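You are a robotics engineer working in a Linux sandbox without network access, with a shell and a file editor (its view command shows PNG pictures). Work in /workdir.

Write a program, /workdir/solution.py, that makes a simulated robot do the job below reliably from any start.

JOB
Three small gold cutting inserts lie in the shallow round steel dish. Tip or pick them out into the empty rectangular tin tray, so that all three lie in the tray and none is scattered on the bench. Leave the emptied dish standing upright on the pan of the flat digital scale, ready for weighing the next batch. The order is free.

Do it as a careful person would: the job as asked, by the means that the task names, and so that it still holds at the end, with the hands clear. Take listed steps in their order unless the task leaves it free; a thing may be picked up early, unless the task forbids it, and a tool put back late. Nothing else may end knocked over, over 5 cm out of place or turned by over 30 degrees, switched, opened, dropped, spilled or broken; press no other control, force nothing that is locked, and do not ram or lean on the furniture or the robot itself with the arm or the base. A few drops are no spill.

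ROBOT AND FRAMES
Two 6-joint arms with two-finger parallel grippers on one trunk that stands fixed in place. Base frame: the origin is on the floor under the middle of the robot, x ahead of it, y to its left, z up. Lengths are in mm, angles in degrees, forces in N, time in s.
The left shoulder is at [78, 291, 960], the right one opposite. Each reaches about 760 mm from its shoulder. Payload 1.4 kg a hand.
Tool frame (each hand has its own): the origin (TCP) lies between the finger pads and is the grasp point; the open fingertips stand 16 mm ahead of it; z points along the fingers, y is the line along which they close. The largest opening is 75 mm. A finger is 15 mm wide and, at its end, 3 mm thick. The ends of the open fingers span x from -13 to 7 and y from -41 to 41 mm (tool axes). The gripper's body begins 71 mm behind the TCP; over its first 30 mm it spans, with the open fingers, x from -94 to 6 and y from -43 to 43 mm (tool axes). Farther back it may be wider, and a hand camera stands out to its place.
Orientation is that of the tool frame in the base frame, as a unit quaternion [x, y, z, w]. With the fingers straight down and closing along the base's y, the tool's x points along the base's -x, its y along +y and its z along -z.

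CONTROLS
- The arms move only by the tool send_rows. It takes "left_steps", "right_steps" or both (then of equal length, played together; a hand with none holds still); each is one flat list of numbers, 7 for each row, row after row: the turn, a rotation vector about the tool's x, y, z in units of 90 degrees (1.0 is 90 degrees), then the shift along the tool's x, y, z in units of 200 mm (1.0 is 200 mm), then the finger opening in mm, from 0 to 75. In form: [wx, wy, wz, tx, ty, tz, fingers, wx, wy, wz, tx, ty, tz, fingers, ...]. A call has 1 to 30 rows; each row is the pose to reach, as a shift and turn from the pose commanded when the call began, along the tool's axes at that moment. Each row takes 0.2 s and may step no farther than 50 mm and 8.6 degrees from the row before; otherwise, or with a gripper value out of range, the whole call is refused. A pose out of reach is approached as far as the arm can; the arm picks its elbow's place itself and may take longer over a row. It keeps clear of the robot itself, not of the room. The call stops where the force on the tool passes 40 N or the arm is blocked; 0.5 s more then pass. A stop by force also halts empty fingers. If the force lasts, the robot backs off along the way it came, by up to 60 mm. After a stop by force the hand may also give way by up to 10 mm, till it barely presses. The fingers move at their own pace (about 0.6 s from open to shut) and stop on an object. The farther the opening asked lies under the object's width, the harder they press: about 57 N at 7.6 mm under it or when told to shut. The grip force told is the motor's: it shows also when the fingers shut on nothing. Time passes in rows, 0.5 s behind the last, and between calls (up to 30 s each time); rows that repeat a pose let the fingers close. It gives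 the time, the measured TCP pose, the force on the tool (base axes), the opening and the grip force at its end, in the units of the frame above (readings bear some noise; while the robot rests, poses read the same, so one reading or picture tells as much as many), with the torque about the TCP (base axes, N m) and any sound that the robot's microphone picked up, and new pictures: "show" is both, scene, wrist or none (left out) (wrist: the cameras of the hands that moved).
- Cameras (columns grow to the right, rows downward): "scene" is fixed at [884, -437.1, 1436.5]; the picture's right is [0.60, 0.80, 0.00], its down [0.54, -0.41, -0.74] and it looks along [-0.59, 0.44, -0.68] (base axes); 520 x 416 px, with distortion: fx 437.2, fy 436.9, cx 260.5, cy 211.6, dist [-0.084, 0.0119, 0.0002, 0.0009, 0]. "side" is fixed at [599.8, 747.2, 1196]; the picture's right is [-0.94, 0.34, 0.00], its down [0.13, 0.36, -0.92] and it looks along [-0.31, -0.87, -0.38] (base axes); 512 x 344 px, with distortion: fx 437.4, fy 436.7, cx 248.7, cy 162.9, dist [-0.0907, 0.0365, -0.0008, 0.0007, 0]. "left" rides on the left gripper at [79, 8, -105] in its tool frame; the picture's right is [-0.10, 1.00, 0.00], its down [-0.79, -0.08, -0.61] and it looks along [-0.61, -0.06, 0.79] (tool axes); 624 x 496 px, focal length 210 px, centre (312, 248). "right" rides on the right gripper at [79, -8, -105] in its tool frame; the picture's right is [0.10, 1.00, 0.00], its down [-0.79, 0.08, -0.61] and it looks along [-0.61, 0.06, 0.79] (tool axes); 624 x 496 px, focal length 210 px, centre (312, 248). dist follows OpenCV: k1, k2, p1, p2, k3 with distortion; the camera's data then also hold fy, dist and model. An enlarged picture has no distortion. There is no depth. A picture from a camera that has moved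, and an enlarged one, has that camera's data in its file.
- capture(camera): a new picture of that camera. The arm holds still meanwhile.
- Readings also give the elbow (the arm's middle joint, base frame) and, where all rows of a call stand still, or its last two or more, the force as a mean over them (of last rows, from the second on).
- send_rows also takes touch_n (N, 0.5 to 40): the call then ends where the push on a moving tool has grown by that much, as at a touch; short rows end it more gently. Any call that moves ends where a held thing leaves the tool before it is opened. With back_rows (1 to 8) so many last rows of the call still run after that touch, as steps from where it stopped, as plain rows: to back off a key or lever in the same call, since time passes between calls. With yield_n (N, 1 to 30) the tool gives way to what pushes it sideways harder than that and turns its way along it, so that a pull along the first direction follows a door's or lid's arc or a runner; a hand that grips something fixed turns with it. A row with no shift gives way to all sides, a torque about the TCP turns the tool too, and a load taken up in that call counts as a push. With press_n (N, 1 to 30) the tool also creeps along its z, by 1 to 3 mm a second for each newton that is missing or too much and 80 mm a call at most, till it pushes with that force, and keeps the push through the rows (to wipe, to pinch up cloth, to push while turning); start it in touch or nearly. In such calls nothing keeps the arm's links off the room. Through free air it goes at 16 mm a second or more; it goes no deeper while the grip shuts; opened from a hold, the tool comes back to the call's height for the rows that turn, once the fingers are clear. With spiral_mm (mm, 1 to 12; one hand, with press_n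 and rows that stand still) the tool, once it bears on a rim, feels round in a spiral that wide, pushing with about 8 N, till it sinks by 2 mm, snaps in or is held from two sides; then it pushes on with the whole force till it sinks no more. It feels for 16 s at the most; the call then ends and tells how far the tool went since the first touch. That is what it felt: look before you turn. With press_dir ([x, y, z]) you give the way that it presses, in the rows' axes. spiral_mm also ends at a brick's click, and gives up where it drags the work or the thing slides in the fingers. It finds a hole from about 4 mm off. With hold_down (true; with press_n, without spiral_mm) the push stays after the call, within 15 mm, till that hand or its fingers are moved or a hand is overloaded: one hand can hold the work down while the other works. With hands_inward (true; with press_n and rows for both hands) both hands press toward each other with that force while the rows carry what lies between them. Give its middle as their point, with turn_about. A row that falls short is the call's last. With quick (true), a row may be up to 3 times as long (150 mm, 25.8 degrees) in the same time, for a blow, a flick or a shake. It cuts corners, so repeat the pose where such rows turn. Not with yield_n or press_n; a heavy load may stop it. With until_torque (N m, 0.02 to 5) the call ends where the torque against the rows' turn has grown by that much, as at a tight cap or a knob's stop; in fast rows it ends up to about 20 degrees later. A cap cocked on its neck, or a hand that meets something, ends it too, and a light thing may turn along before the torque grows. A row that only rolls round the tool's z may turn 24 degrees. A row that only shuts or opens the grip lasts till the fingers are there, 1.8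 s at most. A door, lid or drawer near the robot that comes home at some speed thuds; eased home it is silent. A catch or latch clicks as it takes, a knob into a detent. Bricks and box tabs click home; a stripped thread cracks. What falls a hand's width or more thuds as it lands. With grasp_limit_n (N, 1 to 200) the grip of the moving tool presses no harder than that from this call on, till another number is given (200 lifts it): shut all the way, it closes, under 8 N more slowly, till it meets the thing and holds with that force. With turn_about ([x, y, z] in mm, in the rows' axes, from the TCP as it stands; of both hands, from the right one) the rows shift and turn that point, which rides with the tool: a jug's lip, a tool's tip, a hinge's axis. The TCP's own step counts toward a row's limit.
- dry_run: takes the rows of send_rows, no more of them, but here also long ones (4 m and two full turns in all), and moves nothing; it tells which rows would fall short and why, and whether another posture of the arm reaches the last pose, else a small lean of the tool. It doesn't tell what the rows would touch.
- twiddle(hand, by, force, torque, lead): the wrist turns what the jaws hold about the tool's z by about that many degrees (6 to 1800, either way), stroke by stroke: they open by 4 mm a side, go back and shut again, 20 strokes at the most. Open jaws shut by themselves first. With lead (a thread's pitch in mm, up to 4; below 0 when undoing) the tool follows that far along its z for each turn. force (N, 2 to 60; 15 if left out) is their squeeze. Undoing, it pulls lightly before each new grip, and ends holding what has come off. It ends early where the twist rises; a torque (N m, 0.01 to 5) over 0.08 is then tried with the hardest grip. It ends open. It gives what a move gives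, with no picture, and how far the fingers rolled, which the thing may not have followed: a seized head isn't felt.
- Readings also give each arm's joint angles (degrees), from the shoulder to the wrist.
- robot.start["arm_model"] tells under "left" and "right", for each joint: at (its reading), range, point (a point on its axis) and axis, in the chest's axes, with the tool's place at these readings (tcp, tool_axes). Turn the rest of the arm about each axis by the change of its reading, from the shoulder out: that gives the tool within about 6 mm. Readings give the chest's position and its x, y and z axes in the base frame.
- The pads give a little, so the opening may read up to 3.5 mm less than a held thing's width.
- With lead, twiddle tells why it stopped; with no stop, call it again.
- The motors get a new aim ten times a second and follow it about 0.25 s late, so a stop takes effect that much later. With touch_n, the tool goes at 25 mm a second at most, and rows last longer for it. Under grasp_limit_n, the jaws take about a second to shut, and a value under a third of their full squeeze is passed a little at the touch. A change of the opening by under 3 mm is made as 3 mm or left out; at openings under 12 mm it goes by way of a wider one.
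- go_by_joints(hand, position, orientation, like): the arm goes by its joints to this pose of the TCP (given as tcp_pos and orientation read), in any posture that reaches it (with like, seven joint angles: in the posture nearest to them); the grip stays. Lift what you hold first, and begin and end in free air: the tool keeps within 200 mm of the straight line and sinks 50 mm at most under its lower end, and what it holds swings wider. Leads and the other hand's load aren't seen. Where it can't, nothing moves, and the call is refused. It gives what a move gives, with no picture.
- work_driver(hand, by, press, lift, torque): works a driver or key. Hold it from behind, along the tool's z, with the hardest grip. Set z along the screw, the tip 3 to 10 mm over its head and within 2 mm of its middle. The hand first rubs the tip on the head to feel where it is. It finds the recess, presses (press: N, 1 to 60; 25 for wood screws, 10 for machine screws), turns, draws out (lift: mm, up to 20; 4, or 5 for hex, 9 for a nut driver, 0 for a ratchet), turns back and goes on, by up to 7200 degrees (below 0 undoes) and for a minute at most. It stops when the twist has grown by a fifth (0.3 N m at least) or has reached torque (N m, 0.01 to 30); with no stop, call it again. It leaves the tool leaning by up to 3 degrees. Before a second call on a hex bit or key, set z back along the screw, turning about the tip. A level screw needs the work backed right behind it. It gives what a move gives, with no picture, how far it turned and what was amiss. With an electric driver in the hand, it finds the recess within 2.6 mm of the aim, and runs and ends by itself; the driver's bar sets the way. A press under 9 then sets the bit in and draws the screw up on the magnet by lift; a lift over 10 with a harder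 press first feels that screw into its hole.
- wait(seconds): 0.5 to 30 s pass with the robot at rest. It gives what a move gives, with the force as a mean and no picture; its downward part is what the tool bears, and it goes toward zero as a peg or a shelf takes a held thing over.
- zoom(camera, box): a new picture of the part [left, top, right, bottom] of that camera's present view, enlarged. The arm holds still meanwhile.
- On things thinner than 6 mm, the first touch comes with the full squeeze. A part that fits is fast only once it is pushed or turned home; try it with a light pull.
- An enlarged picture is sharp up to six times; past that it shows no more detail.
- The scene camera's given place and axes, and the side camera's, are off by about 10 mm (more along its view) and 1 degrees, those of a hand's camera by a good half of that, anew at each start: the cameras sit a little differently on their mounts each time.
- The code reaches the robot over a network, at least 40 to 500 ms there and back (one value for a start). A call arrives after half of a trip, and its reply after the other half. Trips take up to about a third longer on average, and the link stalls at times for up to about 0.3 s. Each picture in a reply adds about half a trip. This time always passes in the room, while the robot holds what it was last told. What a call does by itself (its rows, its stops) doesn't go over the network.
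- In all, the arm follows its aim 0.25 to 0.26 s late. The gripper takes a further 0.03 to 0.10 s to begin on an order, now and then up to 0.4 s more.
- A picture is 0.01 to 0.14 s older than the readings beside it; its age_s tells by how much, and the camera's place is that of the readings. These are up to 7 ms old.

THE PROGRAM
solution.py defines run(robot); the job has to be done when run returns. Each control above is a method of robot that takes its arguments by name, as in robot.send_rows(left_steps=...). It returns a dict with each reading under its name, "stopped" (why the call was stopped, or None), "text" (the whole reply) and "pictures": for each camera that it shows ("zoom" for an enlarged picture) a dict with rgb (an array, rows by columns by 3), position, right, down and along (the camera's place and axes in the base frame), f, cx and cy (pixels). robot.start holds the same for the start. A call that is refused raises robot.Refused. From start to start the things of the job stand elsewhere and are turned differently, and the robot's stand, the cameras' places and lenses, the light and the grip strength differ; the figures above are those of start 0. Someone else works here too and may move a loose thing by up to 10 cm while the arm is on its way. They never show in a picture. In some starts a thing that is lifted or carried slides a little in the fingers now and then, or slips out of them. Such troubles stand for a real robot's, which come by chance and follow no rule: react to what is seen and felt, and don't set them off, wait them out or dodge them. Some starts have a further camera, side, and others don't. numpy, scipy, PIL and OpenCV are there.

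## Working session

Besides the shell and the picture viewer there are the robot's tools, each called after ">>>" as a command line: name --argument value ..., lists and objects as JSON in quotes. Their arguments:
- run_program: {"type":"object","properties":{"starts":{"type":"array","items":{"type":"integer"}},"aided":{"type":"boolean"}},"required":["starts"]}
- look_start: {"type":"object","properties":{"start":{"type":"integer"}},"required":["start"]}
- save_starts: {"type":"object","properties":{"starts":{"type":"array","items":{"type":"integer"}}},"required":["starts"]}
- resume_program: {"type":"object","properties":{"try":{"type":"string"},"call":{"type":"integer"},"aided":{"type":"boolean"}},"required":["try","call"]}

Start 0 reads:
t: 0.0
left_tcp_pos: [288.1, 167.6, 1001.3]
left_orientation: [0.0, 1.0, -0.004, -0.001]
left_contact_force: [0.0, -0.4, 0.9]
left_ft_torque: [-0.03, 0.03, 0.0]
left_width: 75.0
left_grasp_force: 0.2
left_joint angles: [25.7, 6.6, 0.0, 92.7, 80.5, 89.5, 25.7]
left_elbow: [105.9, 278.0, 1221.9]
right_tcp_pos: [254.8, -94.7, 1003.8]
right_orientation: [0.0, 1.0, 0.003, -0.001]
right_contact_force: [-0.8, -0.6, -0.4]
right_ft_torque: [0.02, 0.03, -0.02]
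right_width: 75.0
right_grasp_force: 0.0
right_joint angles: [40.5, 9.4, 0.0, 89.0, 81.4, 89.6, 40.4]
right_elbow: [108.1, -259.1, 1219.9]
chest position: [0.1, -0.0, 959.9]
chest axes: [[1.0, -0.0002, 0.0], [0.0002, 1.0, 0.0], [0.0, 0.0, 1.0]]
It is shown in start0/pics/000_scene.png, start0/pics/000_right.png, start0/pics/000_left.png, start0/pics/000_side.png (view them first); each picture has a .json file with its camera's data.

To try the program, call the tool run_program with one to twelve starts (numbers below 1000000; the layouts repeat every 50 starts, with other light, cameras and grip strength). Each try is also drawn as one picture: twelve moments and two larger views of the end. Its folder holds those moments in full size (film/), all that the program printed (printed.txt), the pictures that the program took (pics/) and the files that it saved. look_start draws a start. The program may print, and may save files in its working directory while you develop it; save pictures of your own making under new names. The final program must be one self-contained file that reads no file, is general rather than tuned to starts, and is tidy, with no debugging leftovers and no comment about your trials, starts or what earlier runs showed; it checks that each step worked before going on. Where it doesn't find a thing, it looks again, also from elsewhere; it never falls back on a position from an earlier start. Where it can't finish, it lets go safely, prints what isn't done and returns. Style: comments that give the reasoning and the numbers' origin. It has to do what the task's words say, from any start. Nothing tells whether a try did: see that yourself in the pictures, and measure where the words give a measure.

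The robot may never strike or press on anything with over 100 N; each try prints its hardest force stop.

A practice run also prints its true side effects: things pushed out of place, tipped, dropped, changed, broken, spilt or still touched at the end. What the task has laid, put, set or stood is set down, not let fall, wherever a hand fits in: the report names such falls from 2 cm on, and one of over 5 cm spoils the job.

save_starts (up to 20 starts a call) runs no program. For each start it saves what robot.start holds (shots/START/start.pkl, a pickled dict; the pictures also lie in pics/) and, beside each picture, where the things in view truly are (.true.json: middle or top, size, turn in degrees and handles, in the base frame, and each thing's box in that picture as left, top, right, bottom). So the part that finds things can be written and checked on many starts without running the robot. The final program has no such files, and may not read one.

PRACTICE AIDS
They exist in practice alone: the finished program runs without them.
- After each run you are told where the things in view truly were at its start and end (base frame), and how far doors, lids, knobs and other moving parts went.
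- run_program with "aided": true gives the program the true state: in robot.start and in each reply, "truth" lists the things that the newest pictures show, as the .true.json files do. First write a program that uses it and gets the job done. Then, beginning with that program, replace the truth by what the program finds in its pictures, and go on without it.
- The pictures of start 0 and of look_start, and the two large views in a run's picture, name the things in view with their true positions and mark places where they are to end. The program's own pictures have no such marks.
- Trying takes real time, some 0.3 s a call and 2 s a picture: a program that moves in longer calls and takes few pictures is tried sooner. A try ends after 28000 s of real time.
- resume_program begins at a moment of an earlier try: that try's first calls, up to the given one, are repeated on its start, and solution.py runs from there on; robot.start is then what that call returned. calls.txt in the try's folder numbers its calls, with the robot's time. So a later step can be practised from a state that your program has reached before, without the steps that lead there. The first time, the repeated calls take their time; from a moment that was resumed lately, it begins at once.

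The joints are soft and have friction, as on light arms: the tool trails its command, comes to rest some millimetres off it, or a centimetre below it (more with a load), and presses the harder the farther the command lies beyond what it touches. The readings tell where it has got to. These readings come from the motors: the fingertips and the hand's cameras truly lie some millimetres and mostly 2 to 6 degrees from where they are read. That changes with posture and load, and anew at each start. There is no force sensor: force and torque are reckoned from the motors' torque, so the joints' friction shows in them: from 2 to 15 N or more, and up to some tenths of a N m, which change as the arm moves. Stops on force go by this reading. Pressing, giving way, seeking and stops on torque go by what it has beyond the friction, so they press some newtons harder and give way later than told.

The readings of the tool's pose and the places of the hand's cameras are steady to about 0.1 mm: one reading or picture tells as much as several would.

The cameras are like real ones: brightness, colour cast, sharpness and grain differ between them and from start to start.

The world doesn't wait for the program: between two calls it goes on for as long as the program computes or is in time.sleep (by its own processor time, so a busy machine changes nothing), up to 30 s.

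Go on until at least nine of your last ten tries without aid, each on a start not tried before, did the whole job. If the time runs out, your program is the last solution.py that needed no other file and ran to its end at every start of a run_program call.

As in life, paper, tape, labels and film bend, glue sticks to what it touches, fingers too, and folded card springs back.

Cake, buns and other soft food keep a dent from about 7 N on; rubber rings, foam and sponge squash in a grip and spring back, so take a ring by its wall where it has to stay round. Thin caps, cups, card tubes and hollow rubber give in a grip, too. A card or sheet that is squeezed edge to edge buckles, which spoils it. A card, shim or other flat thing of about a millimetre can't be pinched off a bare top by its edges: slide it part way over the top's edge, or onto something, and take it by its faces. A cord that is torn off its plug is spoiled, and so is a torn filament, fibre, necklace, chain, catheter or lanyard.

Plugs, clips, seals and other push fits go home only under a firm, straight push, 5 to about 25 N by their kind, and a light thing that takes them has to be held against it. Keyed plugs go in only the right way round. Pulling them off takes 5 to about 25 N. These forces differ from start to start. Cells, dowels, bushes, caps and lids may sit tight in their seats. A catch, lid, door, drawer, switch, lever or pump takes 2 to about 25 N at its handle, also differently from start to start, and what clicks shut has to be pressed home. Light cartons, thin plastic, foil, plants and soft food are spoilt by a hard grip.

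```bash
cd /workdir; ls -laR . | head -50; cat start0/pics/*.json; nproc; free -g; python3 -V; pip list 2>/dev/null
```

```text
.:
total 16
drwxr-xr-x  4 agent agent 4096 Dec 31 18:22 .
drwxr-xr-x 22 root  root  4096 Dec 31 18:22 ..
drwxr-xr-x  2 agent agent 4096 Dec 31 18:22 pics
drwxr-xr-x  3 agent agent 4096 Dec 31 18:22 start0

./pics:
total 8
drwxr-xr-x 2 agent agent 4096 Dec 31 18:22 .
drwxr-xr-x 4 agent agent 4096 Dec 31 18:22 ..

./start0:
total 12
drwxr-xr-x 3 agent agent 4096 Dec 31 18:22 .
drwxr-xr-x 4 agent agent 4096 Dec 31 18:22 ..
drwxr-xr-x 2 agent agent 4096 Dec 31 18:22 pics

./start0/pics:
total 1464
drwxr-xr-x 2 agent agent   4096 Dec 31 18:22 .
drwxr-xr-x 3 agent agent   4096 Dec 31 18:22 ..
-rw-r--r-- 1 agent agent    198 Jan  1  1970 000_left.json
-rw-r--r-- 1 agent agent 446395 Jan  1  1970 000_left.png
-rw-r--r-- 1 agent agent    195 Jan  1  1970 000_right.json
-rw-r--r-- 1 agent agent 428604 Jan  1  1970 000_right.png
-rw-r--r-- 1 agent agent    272 Jan  1  1970 000_scene.json
-rw-r--r-- 1 agent agent 335776 Jan  1  1970 000_scene.png
-rw-r--r-- 1 agent agent    275 Jan  1  1970 000_side.json
-rw-r--r-- 1 agent agent 261218 Jan  1  1970 000_side.png
{"position": [208.0, 175.6, 1107.4], "right": [0.0956, 0.9954, -0.0072], "down": [0.7878, -0.0712, 0.6118], "along": [0.6085, -0.0642, -0.7909], "f": 210.3, "cx": 312.0, "cy": 248.0, "age_s": 0.055}{"position": [175.5, -103.4, 1108.1], "right": [-0.0992, 0.995, 0.0081], "down": [0.7877, 0.0735, 0.6116], "along": [0.608, 0.0671, -0.7911], "f": 210.3, "cx": 312.0, "cy": 248.0, "age_s": 0.049}{"position": [884.0, -437.1, 1436.5], "right": [0.6037, 0.7972, 0.0], "down": [0.5389, -0.4081, -0.737], "along": [-0.5875, 0.4449, -0.6759], "f": 437.2, "cx": 260.5, "cy": 211.6, "fy": 436.9, "dist": [-0.084, 0.0119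, 0.0002, 0.0009, 0], "model": "radial", "age_s": 0.048}{"position": [599.8, 747.2, 1196.0], "right": [-0.9401, 0.3409, 0.0], "down": [0.1307, 0.3603, -0.9236], "along": [-0.3149, -0.8683, -0.3833], "f": 437.4, "cx": 248.7, "cy": 162.9, "fy": 436.7, "dist": [-0.0907, 0.0365, -0.0008, 0.0007, 0], "model": "radial", "age_s": 0.044}2
               total        used        free      shared  buff/cache   available
Mem:               3           0           3           0           0           3
Swap:              0           0           0
Python 3.13.15
```

View /workdir/start0/pics/000_scene.png

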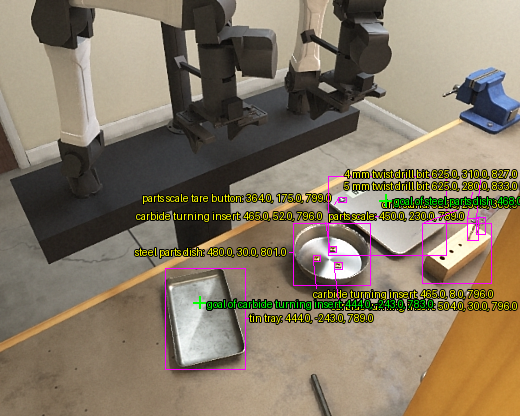

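View /workdir/start0/pics/000_right.png

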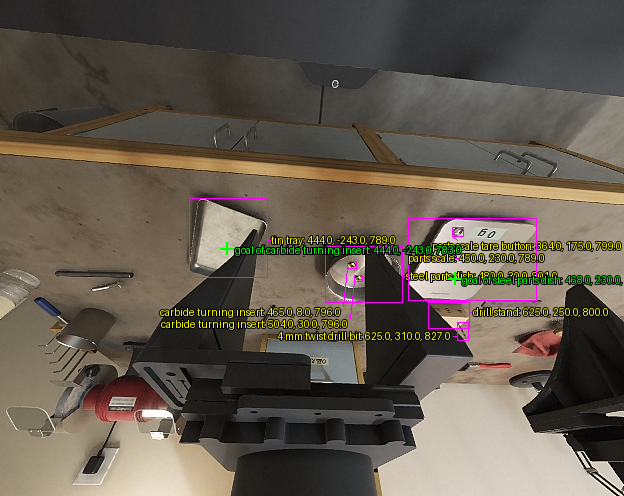

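View /workdir/start0/pics/000_left.png

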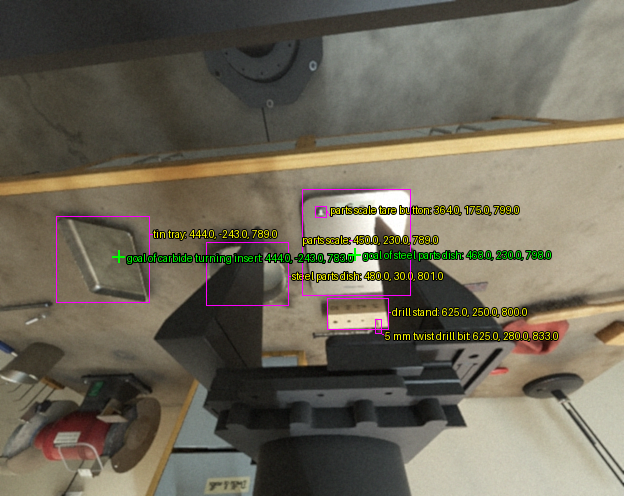

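View /workdir/start0/pics/000_side.png

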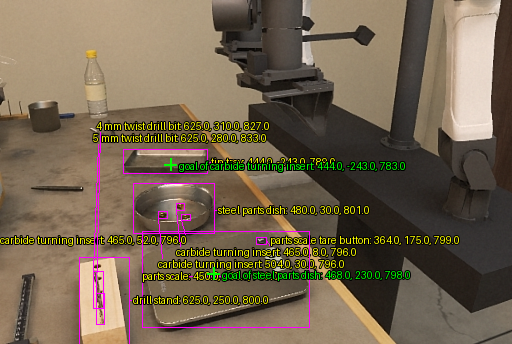

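>>> save_starts --starts '[0,1,2,3,4,5,6,7,8,9,10,11,12,13,14,15,16,17,18,19]'

```text
shots/0: start.pkl, pics/000_scene.true.json, pics/000_right.true.json, pics/000_left.true.json, pics/000_side.true.json
shots/1: start.pkl, pics/000_scene.true.json, pics/000_right.true.json, pics/000_left.true.json, pics/000_side.true.json
shots/2: start.pkl, pics/000_scene.true.json, pics/000_right.true.json, pics/000_left.true.json, pics/000_side.true.json
shots/3: start.pkl, pics/000_scene.true.json, pics/000_right.true.json, pics/000_left.true.json, pics/000_side.true.json
shots/4: start.pkl, pics/000_scene.true.json, pics/000_right.true.json, pics/000_left.true.json, pics/000_side.true.json
shots/5: start.pkl, pics/000_scene.true.json, pics/000_right.true.json, pics/000_left.true.json, pics/000_side.true.json
shots/6: start.pkl, pics/000_scene.true.json, pics/000_right.true.json, pics/000_left.true.json, pics/000_side.true.json
shots/7: start.pkl, pics/000_scene.true.json, pics/000_right.true.json, pics/000_left.true.json, pics/000_side.true.json
shots/8: start.pkl, pics/000_scene.true.json, pics/000_right.true.json, pics/000_left.true.json, pics/000_side.true.json
shots/9: start.pkl, pics/000_scene.true.json, pics/000_right.true.json, pics/000_left.true.json, pics/000_side.true.json
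shots/10: start.pkl, pics/000_scene.true.json, pics/000_right.true.json, pics/000_left.true.json, pics/000_side.true.json
shots/11: start.pkl, pics/000_scene.true.json, pics/000_right.true.json, pics/000_left.true.json, pics/000_side.true.json
shots/12: start.pkl, pics/000_scene.true.json, pics/000_right.true.json, pics/000_left.true.json, pics/000_side.true.json
shots/13: start.pkl, pics/000_scene.true.json, pics/000_right.true.json, pics/000_left.true.json, pics/000_side.true.json
shots/14: start.pkl, pics/000_scene.true.json, pics/000_right.true.json, pics/000_left.true.json, pics/000_side.true.json
shots/15: start.pkl, pics/000_scene.true.json, pics/000_right.true.json, pics/000_left.true.json, pics/000_side.true.json
shots/16: start.pkl, pics/000_scene.true.json, pics/000_right.true.json, pics/000_left.true.json, pics/000_side.true.json
shots/17: start.pkl, pics/000_scene.true.json, pics/000_right.true.json, pics/000_left.true.json, pics/000_side.true.json
shots/18: start.pkl, pics/000_scene.true.json, pics/000_right.true.json, pics/000_left.true.json, pics/000_side.true.json
shots/19: start.pkl, pics/000_scene.true.json, pics/000_right.true.json, pics/000_left.true.json, pics/000_side.true.json
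```

```bash
cd /workdir; ls shots shots/0 shots/0/pics; cat shots/0/pics/000_scene.true.json; echo; python3 -c "
import pickle
s=pickle.load(open('shots/0/start.pkl','rb'))
for k,v in s.items():
    if k=='pictures':
        for c,p in v.items(): print(c,{a:(b if a!='rgb' else b.shape) for a,b in p.items()})
    else: print(k,repr(v))
"; python3 -c "import cv2,scipy,numpy,PIL;print(cv2.__version__,scipy.__version__,numpy.__version__,PIL.__version__)"; python3 -c "import torch" ; python3 -c "import sklearn"; python3 -c "import matplotlib"; which gcc g++ cc
```

```text
shots:
0
1
10
11
12
13
14
15
16
17
18
19
2
3
4
5
6
7
8
9

shots/0:
pics
start.pkl

shots/0/pics:
000_left.json
000_left.png
000_left.true.json
000_right.json
000_right.png
000_right.true.json
000_scene.json
000_scene.png
000_scene.true.json
000_side.json
000_side.png
000_side.true.json
{"time_s": 0.0, "things": [{"name": "carbide turning insert", "centre": [465.0, 52.0, 796.0], "size": [19.0, 16.0, 5.0], "yaw": -90.0, "tilt": 0, "foot_top_z": [794.0, 799.0], "box": [329, 246, 336, 252]}, {"name": "tin tray", "top": [444.0, -243.0, 783.0], "size": [170.0, 96.0], "yaw": 159.0}, {"name": "carbide turning insert", "centre": [465.0, 8.0, 796.0], "size": [19.0, 16.0, 5.0], "yaw": -90.0, "tilt": 0, "foot_top_z": [794.0, 799.0], "box": [313, 255, 320, 261]}, {"name": "carbide turning insert", "centre": [504.0, 30.0, 796.0], "size": [19.0, 16.0, 5.0], "yaw": -90.0, "tilt": 0, "foot_top_z": [794.0, 799.0], "box": [334, 262, 342, 269]}, {"name": "steel parts dish", "centre": [480.0, 30.0, 801.0], "size": [150.0, 146.0, 42.0], "yaw": -90.0, "tilt": 0, "foot_top_z": [780.0, 822.0], "box": [293, 223, 370, 285]}, {"name": "parts scale pan", "top": [468.0, 230.0, 798.0], "size": [146.0, 140.0], "yaw": -90.0}, {"name": "parts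 scale tare button", "centre": [364.0, 175.0, 799.0], "handles": [[364.0, 175.0, 801.0]], "moves": "slides", "axis": [0.0, 0.0, -1.0], "now": -0.0, "shut_open": [0.0, 2.0], "box": [338, 197, 346, 202]}, {"name": "parts scale", "centre": [450.0, 230.0, 789.0], "size": [170.0, 220.0, 18.0], "yaw": -90.0, "tilt": 0, "foot_top_z": [780.0, 798.0], "box": [328, 176, 446, 255]}, {"name": "tin tray", "centre": [444.0, -243.0, 789.0], "size": [190.0, 115.0, 18.0], "yaw": 159.0, "tilt": 0, "foot_top_z": [780.0, 798.0], "box": [165, 268, 245, 369]}, {"name": "5 mm twist drill bit", "centre": [625.0, 280.0, 833.0], "size": [86.0, 5.0, 5.0], "yaw": -145.0, "tilt": 90, "foot_top_z": [790.0, 876.0], "box": [467, 218, 478, 240]}, {"name": "drill stand", "centre": [625.0, 250.0, 800.0], "size": [150.0, 50.0, 40.0], "yaw": -90.0, "tilt": 0, "foot_top_z": [780.0, 820.0], "box": [422, 223, 491, 283]}, {"name": "4 mm twist drill bit", "centre": [625.0, 310.0, 827.0], "size": [75.0, 4.0, 4.0], "yaw": 90.0, "tilt": 90, "foot_top_z": [790.0, 865.0], "box": [476, 217, 485, 234]}]}
stopped None
text 't: 0.0\nleft_tcp_pos: [288.1, 167.6, 1001.3]\nleft_orientation: [0.0, 1.0, -0.004, -0.001]\nleft_contact_force: [0.0, -0.4, 0.9]\nleft_ft_torque: [-0.03, 0.03, 0.0]\nleft_width: 75.0\nleft_grasp_force: 0.2\nleft_joint angles: [25.7, 6.6, 0.0, 92.7, 80.5, 89.5, 25.7]\nleft_elbow: [105.9, 278.0, 1221.9]\nright_tcp_pos: [254.8, -94.7, 1003.8]\nright_orientation: [0.0, 1.0, 0.003, -0.001]\nright_contact_force: [-0.8, -0.6, -0.4]\nright_ft_torque: [0.02, 0.03, -0.02]\nright_width: 75.0\nright_grasp_force: 0.0\nright_joint angles: [40.5, 9.4, 0.0, 89.0, 81.4, 89.6, 40.4]\nright_elbow: [108.1, -259.1, 1219.9]\nchest position: [0.1, -0.0, 959.9]\nchest axes: [[1.0, -0.0002, 0.0], [0.0002, 1.0, 0.0], [0.0, 0.0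, 1.0]]'
t 0.0
left_tcp_pos [288.1, 167.6, 1001.3]
left_orientation [0.0, 1.0, -0.004, -0.001]
left_contact_force [0.0, -0.4, 0.9]
left_ft_torque [-0.03, 0.03, 0.0]
left_width 75.0
left_grasp_force 0.2
left_joint angles [25.7, 6.6, 0.0, 92.7, 80.5, 89.5, 25.7]
left_elbow [105.9, 278.0, 1221.9]
right_tcp_pos [254.8, -94.7, 1003.8]
right_orientation [0.0, 1.0, 0.003, -0.001]
right_contact_force [-0.8, -0.6, -0.4]
right_ft_torque [0.02, 0.03, -0.02]
right_width 75.0
right_grasp_force 0.0
right_joint angles [40.5, 9.4, 0.0, 89.0, 81.4, 89.6, 40.4]
right_elbow [108.1, -259.1, 1219.9]
chest position [0.1, -0.0, 959.9]
chest axes [[1.0, -0.0002, 0.0], [0.0002, 1.0, 0.0], [0.0, 0.0, 1.0]]
scene {'position': array([ 884. , -437.1, 1436.5]), 'right': array([0.6037, 0.7972, 0.    ]), 'down': array([ 0.5389, -0.4081, -0.737 ]), 'along': array([-0.5875,  0.4449, -0.6759]), 'f': 437.2, 'cx': 260.5, 'cy': 211.6, 'fy': 436.9, 'dist': array([-0.084 ,  0.0119,  0.0002,  0.0009,  0.    ]), 'model': 'radial', 'age_s': 0.048, 'rgb': (416, 520, 3)}
right {'position': array([ 175.5, -103.4, 1108.1]), 'right': array([-0.0992,  0.995 ,  0.0081]), 'down': array([0.7877, 0.0735, 0.6116]), 'along': array([ 0.608 ,  0.0671, -0.7911]), 'f': 210.3, 'cx': 312.0, 'cy': 248.0, 'age_s': 0.049, 'rgb': (496, 624, 3)}
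left {'position': array([ 208. ,  175.6, 1107.4]), 'right': array([ 0.0956,  0.9954, -0.0072]), 'down': array([ 0.7878, -0.0712,  0.6118]), 'along': array([ 0.6085, -0.0642, -0.7909]), 'f': 210.3, 'cx': 312.0, 'cy': 248.0, 'age_s': 0.055, 'rgb': (496, 624, 3)}
side {'position': array([ 599.8,  747.2, 1196. ]), 'right': array([-0.9401,  0.3409,  0.    ]), 'down': array([ 0.1307,  0.3603, -0.9236]), 'along': array([-0.3149, -0.8683, -0.3833]), 'f': 437.4, 'cx': 248.7, 'cy': 162.9, 'fy': 436.7, 'dist': array([-0.0907,  0.0365, -0.0008,  0.0007,  0.    ]), 'model': 'radial', 'age_s': 0.044, 'rgb': (344, 512, 3)}
arm_model {'left': {'at': [25.67, 6.64, 0.0, 92.7, 80.52, 89.54, 25.7], 'range': [[-148.0, 173.0], [-88.0, 118.0], [0.0, 0.0], [2.0, 175.0], [-88.0, 88.0], [2.0, 178.0], [-118.0, 118.0]], 'point': [[60.0, 300.0, -40.9], [78.0, 291.3, 0.0], [78.0, 291.3, 0.0], [105.5, 278.1, 262.2], [332.2, 169.1, 281.7], [368.0, 152.0, 207.8], [332.3, 168.8, 172.4]], 'axis': [[0.0, 0.0, -1.0], [0.4332, 0.9013, 0.0], [0.0, 0.0, 0.0], [0.4332, 0.9013, 0.0], [0.4332, 0.9013, 0.0], [0.9013, -0.4332, 0.0024], [0.0013, 0.0082, 1.0]], 'slides': [False, False, False, False, False, False, False], 'tcp': [288.2, 167.7, 41.4], 'tool_axes': [[-1.0, -0.0005, 0.0013], [-0.0005, 1.0, -0.0082], [-0.0013, -0.0082, -1.0]]}, 'right': {'at': [40.46, 9.39, 0.0, 89.01, 81.43, 89.65, 40.44], 'range': [[-148.0, 173.0], [-88.0, 118.0], [0.0, 0.0], [2.0, 175.0], [-88.0, 88.0], [2.0, 178.0], [-118.0, 118.0]], 'point': [[60.0, -300.0, -40.9], [75.2, -287.0, 0.0], [75.2, -287.0, 0.0], [108.0, -259.1, 260.5], [299.0, -96.1, 284.0], [329.3, -70.3, 210.2], [299.2, -95.7, 174.7]], 'axis': [[0.0, 0.0, 1.0], [-0.6489, 0.7608, 0.0], [0.0, 0.0, 0.0], [-0.6489, 0.7608, 0.0], [-0.6489, 0.7608, 0.0], [-0.7608, -0.6489, -0.0031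], [-0.0016, 0.0067, -1.0]], 'slides': [False, False, False, False, False, False, False], 'tcp': [255.0, -94.9, 43.8], 'tool_axes': [[-1.0, -0.0004, 0.0016], [-0.0004, 1.0, 0.0067], [-0.0016, 0.0067, -1.0]]}}
4.12.0 1.16.1 2.3.5 12.3.0Traceback (most recent call last):
  File "<string>", line 1, in <module>
    import torch
ModuleNotFoundError: No module named 'torch'
Traceback (most recent call last):
  File "<string>", line 1, in <module>
    import sklearn
ModuleNotFoundError: No module named 'sklearn'
Traceback (most recent call last):
  File "<string>", line 1, in <module>
    import matplotlib
ModuleNotFoundError: No module named 'matplotlib'
which: no gcc in (/usr/local/sbin:/usr/local/bin:/usr/sbin:/usr/bin:/sbin:/bin)
which: no g++ in (/usr/local/sbin:/usr/local/bin:/usr/sbin:/usr/bin:/sbin:/bin)
which: no cc in (/usr/local/sbin:/usr/local/bin:/usr/sbin:/usr/bin:/sbin:/bin)
```

```bash
cd /workdir; mkdir -p dev view; cat > dev/summ.py <<'E'
import json,glob,sys,pickle,os
for s in sorted(int(d) for d in os.listdir('shots')):
    T={}
    for f in glob.glob(f'shots/{s}/pics/*.true.json'):
        for t in json.load(open(f))['things']:
            T[(t['name'],tuple(t.get('centre',t.get('top'))))]=t
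    st=pickle.load(open(f'shots/{s}/start.pkl','rb'))
    print('==',s,list(st['pictures']),st['pictures']['scene']['position'],st['chest position'],st['left_tcp_pos'],st['right_tcp_pos'])
    for k in sorted(T):
        t=T[k]
        if 'bit' in k[0]: continue
        print('   ',k[0],k[1],t.get('size'),t.get('yaw'),t.get('foot_top_z'))
E
python3 dev/summ.py | head -150
```

```text
== 0 ['scene', 'right', 'left', 'side'] [ 884.  -437.1 1436.5] [0.1, -0.0, 959.9] [288.1, 167.6, 1001.3] [254.8, -94.7, 1003.8]
    carbide turning insert (465.0, 8.0, 796.0) [19.0, 16.0, 5.0] -90.0 [794.0, 799.0]
    carbide turning insert (465.0, 52.0, 796.0) [19.0, 16.0, 5.0] -90.0 [794.0, 799.0]
    carbide turning insert (504.0, 30.0, 796.0) [19.0, 16.0, 5.0] -90.0 [794.0, 799.0]
    drill stand (625.0, 250.0, 800.0) [150.0, 50.0, 40.0] -90.0 [780.0, 820.0]
    parts scale (450.0, 230.0, 789.0) [170.0, 220.0, 18.0] -90.0 [780.0, 798.0]
    parts scale pan (468.0, 230.0, 798.0) [146.0, 140.0] -90.0 None
    parts scale tare button (364.0, 175.0, 799.0) None None None
    steel parts dish (480.0, 30.0, 801.0) [150.0, 146.0, 42.0] -90.0 [780.0, 822.0]
    tin tray (444.0, -243.0, 783.0) [170.0, 96.0] 159.0 None
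    tin tray (444.0, -243.0, 789.0) [190.0, 115.0, 18.0] 159.0 [780.0, 798.0]
== 1 ['scene', 'right', 'left', 'side'] [ 672.5  599.5 1489.9] [-0.1, -0.1, 960.0] [254.2, 100.9, 1017.8] [301.0, -143.1, 1009.2]
    carbide turning insert (515.0, 8.0, 796.0) [19.0, 16.0, 5.0] -90.0 [794.0, 799.0]
    carbide turning insert (515.0, 52.0, 796.0) [19.0, 16.0, 5.0] -90.0 [794.0, 799.0]
    carbide turning insert (554.0, 30.0, 796.0) [19.0, 16.0, 5.0] -90.0 [794.0, 799.0]
    parts scale (500.0, 230.0, 789.0) [170.0, 220.0, 18.0] -90.0 [780.0, 798.0]
    parts scale pan (518.0, 230.0, 798.0) [146.0, 140.0] -90.0 None
    parts scale tare button (414.0, 175.0, 799.0) None None None
    steel parts dish (530.0, 30.0, 801.0) [150.0, 146.0, 42.0] -90.0 [780.0, 822.0]
    tin tray (559.0, -216.0, 783.0) [170.0, 96.0] 156.0 None
    tin tray (559.0, -216.0, 789.0) [190.0, 115.0, 18.0] 156.0 [780.0, 798.0]
== 2 ['scene', 'right', 'left', 'side'] [ 862.   389.2 1537.3] [-0.1, 0.1, 960.0] [256.3, 92.5, 1013.8] [296.1, -152.9, 1005.2]
    carbide turning insert (515.0, -42.0, 796.0) [19.0, 16.0, 5.0] -90.0 [794.0, 799.0]
    carbide turning insert (515.0, 2.0, 796.0) [19.0, 16.0, 5.0] -90.0 [794.0, 799.0]
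    carbide turning insert (554.0, -20.0, 796.0) [19.0, 16.0, 5.0] -90.0 [794.0, 799.0]
    parts scale (500.0, 180.0, 789.0) [170.0, 220.0, 18.0] -90.0 [780.0, 798.0]
    parts scale pan (518.0, 180.0, 798.0) [146.0, 140.0] -90.0 None
    parts scale tare button (414.0, 125.0, 799.0) None None None
    steel parts dish (530.0, -20.0, 801.0) [150.0, 146.0, 42.0] -90.0 [780.0, 822.0]
    tin tray (578.0, -301.0, 783.0) [170.0, 96.0] -70.0 None
    tin tray (578.0, -301.0, 789.0) [190.0, 115.0, 18.0] -70.0 [780.0, 798.0]
== 3 ['scene', 'right', 'left', 'side'] [ 875.5 -295.4 1568.6] [0.0, 0.0, 960.0] [318.4, 96.9, 980.6] [305.9, -131.5, 978.4]
    caliper slider (679.0, 262.0, 787.0) None None None
    carbide turning insert (415.0, -42.0, 796.0) [19.0, 16.0, 5.0] -90.0 [794.0, 799.0]
    carbide turning insert (415.0, 2.0, 796.0) [19.0, 16.0, 5.0] -90.0 [794.0, 799.0]
    carbide turning insert (454.0, -20.0, 796.0) [19.0, 16.0, 5.0] -90.0 [794.0, 799.0]
    centre punch (650.0, -230.0, 785.0) [120.0, 10.0, 10.0] -22.0 [778.0, 792.0]
    digital caliper (670.0, 195.0, 784.0) [230.0, 77.0, 8.0] -90.0 [780.0, 788.0]
    drill stand (575.0, 200.0, 800.0) [150.0, 50.0, 40.0] -90.0 [780.0, 820.0]
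    flat steel bar (535.0, 400.0, 782.0) [140.0, 25.0, 4.0] -85.0 [780.0, 784.0]
    parts scale (400.0, 180.0, 789.0) [170.0, 220.0, 18.0] -90.0 [780.0, 798.0]
    parts scale pan (418.0, 180.0, 798.0) [146.0, 140.0] -90.0 None
    parts scale tare button (314.0, 125.0, 799.0) None None None
    steel parts dish (430.0, -20.0, 801.0) [150.0, 146.0, 42.0] -90.0 [780.0, 822.0]
    tin tray (446.0, -345.0, 783.0) [170.0, 96.0] -179.0 None
    tin tray (446.0, -345.0, 789.0) [190.0, 115.0, 18.0] -179.0 [780.0, 798.0]
== 4 ['scene', 'right', 'left', 'side'] [ 385.3  596.6 1377.1] [-0.0, 0.2, 960.0] [262.8, 71.3, 979.2] [337.5, -203.7, 978.4]
    carbide turning insert (465.0, -92.0, 796.0) [19.0, 16.0, 5.0] -90.0 [794.0, 799.0]
    carbide turning insert (465.0, -48.0, 796.0) [19.0, 16.0, 5.0] -90.0 [794.0, 799.0]
    carbide turning insert (504.0, -70.0, 796.0) [19.0, 16.0, 5.0] -90.0 [794.0, 799.0]
    centre punch (700.0, -281.0, 785.0) [120.0, 10.0, 10.0] -22.0 [778.0, 792.0]
    drill stand (625.0, 150.0, 800.0) [150.0, 50.0, 40.0] -90.0 [780.0, 820.0]
    parts scale (450.0, 130.0, 789.0) [170.0, 220.0, 18.0] -90.0 [780.0, 798.0]
    parts scale pan (468.0, 130.0, 798.0) [146.0, 140.0] -90.0 None
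    parts scale tare button (364.0, 75.0, 799.0) None None None
    steel parts dish (480.0, -70.0, 801.0) [150.0, 146.0, 42.0] -90.0 [780.0, 822.0]
    tin tray (436.0, -333.0, 783.0) [170.0, 96.0] -152.0 None
    tin tray (436.0, -333.0, 789.0) [190.0, 115.0, 18.0] -152.0 [780.0, 798.0]
== 5 ['scene', 'right', 'left', 'side'] [ 973.3  384.8 1382.3] [-0.1, 0.1, 959.9] [266.7, 61.1, 978.6] [297.1, -151.6, 978.1]
    carbide turning insert (515.0, -92.0, 796.0) [19.0, 16.0, 5.0] -90.0 [794.0, 799.0]
    carbide turning insert (515.0, -48.0, 796.0) [19.0, 16.0, 5.0] -90.0 [794.0, 799.0]
    carbide turning insert (554.0, -70.0, 796.0) [19.0, 16.0, 5.0] -90.0 [794.0, 799.0]
    parts scale (500.0, 130.0, 789.0) [170.0, 220.0, 18.0] -90.0 [780.0, 798.0]
    parts scale pan (518.0, 130.0, 798.0) [146.0, 140.0] -90.0 None
    parts scale tare button (414.0, 75.0, 799.0) None None None
    steel parts dish (530.0, -70.0, 801.0) [150.0, 146.0, 42.0] -90.0 [780.0, 822.0]
    tin tray (570.0, -345.0, 783.0) [170.0, 96.0] -107.0 None
    tin tray (570.0, -345.0, 789.0) [190.0, 115.0, 18.0] -107.0 [780.0, 798.0]
== 6 ['scene', 'right', 'left', 'side'] [ 764.8 -510.7 1486.2] [0.1, -0.2, 960.2] [262.3, 77.2, 978.3] [298.0, -148.3, 978.3]
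    carbide turning insert (465.0, -42.0, 796.0) [19.0, 16.0, 5.0] -90.0 [794.0, 799.0]
    carbide turning insert (465.0, 2.0, 796.0) [19.0, 16.0, 5.0] -90.0 [794.0, 799.0]
    carbide turning insert (504.0, -20.0, 796.0) [19.0, 16.0, 5.0] -90.0 [794.0, 799.0]
    centre punch (700.0, -231.0, 785.0) [120.0, 10.0, 10.0] -22.0 [778.0, 792.0]
    drill stand (625.0, 200.0, 800.0) [150.0, 50.0, 40.0] -90.0 [780.0, 820.0]
    parts scale (450.0, 180.0, 789.0) [170.0, 220.0, 18.0] -90.0 [780.0, 798.0]
    parts scale pan (468.0, 180.0, 798.0) [146.0, 140.0] -90.0 None
    parts scale tare button (364.0, 125.0, 799.0) None None None
    steel parts dish (480.0, -20.0, 801.0) [150.0, 146.0, 42.0] -90.0 [780.0, 822.0]
    tin tray (389.0, -287.0, 783.0) [170.0, 96.0] 109.0 None
    tin tray (389.0, -287.0, 789.0) [190.0, 115.0, 18.0] 109.0 [780.0, 798.0]
== 7 ['scene', 'right', 'left', 'side'] [ 875.2  -53.8 1594.9] [-0.1, 0.1, 960.1] [305.9, 132.1, 1013.3] [300.2, -142.9, 1004.5]
    carbide turning insert (415.0, -42.0, 796.0) [19.0, 16.0, 5.0] -90.0 [794.0, 799.0]
    carbide turning insert (415.0, 2.0, 796.0) [19.0, 16.0, 5.0] -90.0 [794.0, 799.0]
    carbide turning insert (454.0, -20.0, 796.0) [19.0, 16.0, 5.0] -90.0 [794.0, 799.0]
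    centre punch (650.0, -230.0, 785.0) [120.0, 10.0, 10.0] -22.0 [778.0, 792.0]
    digital caliper (670.0, 195.0, 784.0) [230.0, 77.0, 8.0] -90.0 [780.0, 788.0]
    drill stand (575.0, 200.0, 800.0) [150.0, 50.0, 40.0] -90.0 [780.0, 820.0]
    flat steel bar (535.0, 400.0, 782.0) [140.0, 25.0, 4.0] -85.0 [780.0, 784.0]
    parts scale (400.0, 180.0, 789.0) [170.0, 220.0, 18.0] -90.0 [780.0, 798.0]
    parts scale pan (418.0, 180.0, 798.0) [146.0, 140.0] -90.0 None
    parts scale tare button (314.0, 125.0, 799.0) None None None
    steel parts dish (430.0, -20.0, 801.0) [150.0, 146.0, 42.0] -90.0 [780.0, 822.0]
    tin tray (429.0, -286.0, 783.0) [170.0, 96.0] -142.0 None
    tin tray (429.0, -286.0, 789.0) [190.0, 115.0, 18.0] -142.0 [780.0, 798.0]
== 8 ['scene', 'right', 'left', 'side'] [ 928.   -94.9 1613.7] [-0.0, -0.0, 959.9] [260.9, 77.3, 978.4] [304.4, -135.6, 978.7]
    carbide turning insert (465.0, -42.0, 796.0) [19.0, 16.0, 5.0] -90.0 [794.0, 799.0]
    carbide turning insert (465.0, 2.0, 796.0) [19.0, 16.0, 5.0] -90.0 [794.0, 799.0]
    carbide turning insert (504.0, -20.0, 796.0) [19.0, 16.0, 5.0] -90.0 [794.0, 799.0]
    centre punch (700.0, -231.0, 785.0) [120.0, 10.0, 10.0] -22.0 [778.0, 792.0]
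    drill stand (625.0, 200.0, 800.0) [150.0, 50.0, 40.0] -90.0 [780.0, 820.0]
    parts scale (450.0, 180.0, 789.0) [170.0, 220.0, 18.0] -90.0 [780.0, 798.0]
    parts scale pan (468.0, 180.0, 798.0) [146.0, 140.0] -90.0 None
    parts scale tare button (364.0, 125.0, 799.0) None None None
    steel parts dish (480.0, -20.0, 801.0) [150.0, 146.0, 42.0] -90.0 [780.0, 822.0]
    tin tray (517.0, -284.0, 783.0) [170.0, 96.0] -58.0 None
    tin tray (517.0, -284.0, 789.0) [190.0, 115.0, 18.0] -58.0 [780.0, 798.0]
== 9 ['scene', 'right', 'left', 'side'] [ 899.9  115.2 1619. ] [0.1, -0.1, 959.9] [311.5, 116.4, 978.9] [301.6, -140.6, 1018.6]
    carbide turning insert (465.0, -42.0, 796.0) [19.0, 16.0, 5.0] -90.0 [794.0, 799.0]
    carbide turning insert (465.0, 2.0, 796.0) [19.0, 16.0, 5.0] -90.0 [794.0, 799.0]
    carbide turning insert (504.0, -20.0, 796.0) [19.0, 16.0, 5.0] -90.0 [794.0, 799.0]
    drill stand (625.0, 200.0, 800.0) [150.0, 50.0, 40.0] -90.0 [780.0, 820.0]
    flat steel bar (585.0, 400.0, 782.0) [140.0, 25.0, 4.0] -85.0 [780.0, 784.0]
    parts scale (450.0, 180.0, 789.0) [170.0, 220.0, 18.0] -90.0 [780.0, 798.0]
    parts scale pan (468.0, 180.0, 798.0) [146.0, 140.0] -90.0 None
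    parts scale tare button (364.0, 125.0, 799.0) None None None
    steel parts dish (480.0, -20.0, 801.0) [150.0, 146.0, 42.0] -90.0 [780.0, 822.0]
    tin tray (519.0, -295.0, 783.0) [170.0, 96.0] -53.0 None
    tin tray (519.0, -295.0, 789.0) [190.0, 115.0, 18.0] -53.0 [780.0, 798.0]
== 10 ['scene', 'right', 'left', 'side'] [ 848.9 -301.9 1542. ] [-0.1, -0.1, 959.9] [302.7, 142.1, 978.6] [311.1, -132.0, 982.0]
    carbide turning insert (415.0, 8.0, 796.0) [19.0, 16.0, 5.0] -90.0 [794.0, 799.0]
    carbide turning insert (415.0, 52.0, 796.0) [19.0, 16.0, 5.0] -90.0 [794.0, 799.0]
    carbide turning insert (454.0, 30.0, 796.0) [19.0, 16.0, 5.0] -90.0 [794.0, 799.0]
    centre punch (650.0, -180.0, 785.0) [120.0, 10.0, 10.0] -22.0 [778.0, 792.0]
    digital caliper (670.0, 245.0, 784.0) [230.0, 77.0, 8.0] -90.0 [780.0, 788.0]
    drill stand (575.0, 250.0, 800.0) [150.0, 50.0, 40.0] -90.0 [780.0, 820.0]
    flat steel bar (535.0, 450.0, 782.0) [140.0, 25.0, 4.0] -85.0 [780.0, 784.0]
    parts scale (400.0, 230.0, 789.0) [170.0, 220.0, 18.0] -90.0 [780.0, 798.0]
    parts scale pan (418.0, 230.0, 798.0) [146.0, 140.0] -90.0 None
    parts scale tare button (314.0, 175.0, 799.0) None None None
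    steel parts dish (430.0, 30.0, 801.0) [150.0, 146.0, 42.0] -90.0 [780.0, 822.0]
    tin tray (421.0, -260.0, 783.0) [170.0, 96.0] -80.0 None
    tin tray (421.0, -260.0, 789.0) [190.0, 115.0, 18.0] -80.0 [780.0, 798.0]
== 11 ['scene', 'right', 'left', 'side'] [ 400.   569.  1493.6] [-0.1, 0.1, 959.9] [249.9, 112.3, 1018.7] [340.2, -198.8, 978.4]
    carbide turning insert (415.0, -42.0, 796.0) [19.0, 16.0, 5.0] -90.0 [794.0, 799.0]
    carbide turning insert (415.0, 2.0, 796.0) [19.0, 16.0, 5.0] -90.0 [794.0, 799.0]
    carbide turning insert (454.0, -20.0, 796.0) [19.0, 16.0, 5.0] -90.0 [794.0, 799.0]
    centre punch (650.0, -230.0, 785.0) [120.0, 10.0, 10.0] -22.0 [778.0, 792.0]
    drill stand (575.0, 200.0, 800.0) [150.0, 50.0, 40.0] -90.0 [780.0, 820.0]
    parts scale (400.0, 180.0, 789.0) [170.0, 220.0, 18.0] -90.0 [780.0, 798.0]
    parts scale pan (418.0, 180.0, 798.0) [146.0, 140.0] -90.0 None
    parts scale tare button (314.0, 125.0, 799.0) None None None
    steel parts dish (430.0, -20.0, 801.0) [150.0, 146.0, 42.0] -90.0 [780.0, 822.0]
    tin tray (434.0, -208.0, 783.0) [170.0, 96.0] 13.0 None
    tin tray (434.0, -208.0, 789.0) [190.0, 115.0, 18.0] 13.0 [780.0, 798.0]
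== 12 ['scene', 'right', 'left', 'side'] [ 900.   168.3 1492.6] [-0.0, -0.0, 960.0] [249.6, 105.1, 1010.9] [302.7, -138.9, 978.4]
    carbide turning insert (515.0, -42.0, 796.0) [19.0, 16.0, 5.0] -90.0 [794.0, 799.0]
    carbide turning insert (515.0, 2.0, 796.0) [19.0, 16.0, 5.0] -90.0 [794.0, 799.0]
    carbide turning insert (554.0, -20.0, 796.0) [19.0, 16.0, 5.0] -90.0 [794.0, 799.0]
    parts scale (500.0, 180.0, 789.0) [170.0, 220.0, 18.0] -90.0 [780.0, 798.0]
    parts scale pan (518.0, 180.0, 798.0) [146.0, 140.0] -90.0 NoneException ignored on flushing sys.stdout:
BrokenPipeError: [Errno 32] Broken pipe
```

```bash
cd /workdir; cat > dev/mont.py <<'E'
import pickle,sys,cv2,numpy as np
cam=sys.argv[1]; out=sys.argv[2]; ss=[int(a) for a in sys.argv[3:]]
ims=[]
for s in ss:
    p=pickle.load(open(f'shots/{s}/start.pkl','rb'))['pictures']
    im=np.zeros((416,520,3),np.uint8)
    if cam in p:
        a=p[cam]['rgb'][:,:,::-1]; k=min(520/a.shape[1],416/a.shape[0]); a=cv2.resize(a,None,fx=k,fy=k)[:416,:520]
        im[:a.shape[0],:a.shape[1]]=a
    cv2.putText(im,str(s),(5,20),0,0.7,(0,255,255),2); ims.append(im)
while len(ims)%3: ims.append(ims[0]*0)
cv2.imwrite(out,np.vstack([np.hstack(ims[i:i+3]) for i in range(0,len(ims),3)]))
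E
python3 dev/mont.py scene view/m1.png 0 1 2 3 4 5 6 7 8; python3 dev/mont.py scene view/m2.png 9 10 11 12 13 14 15 16 17
```

```text
(no output)
```

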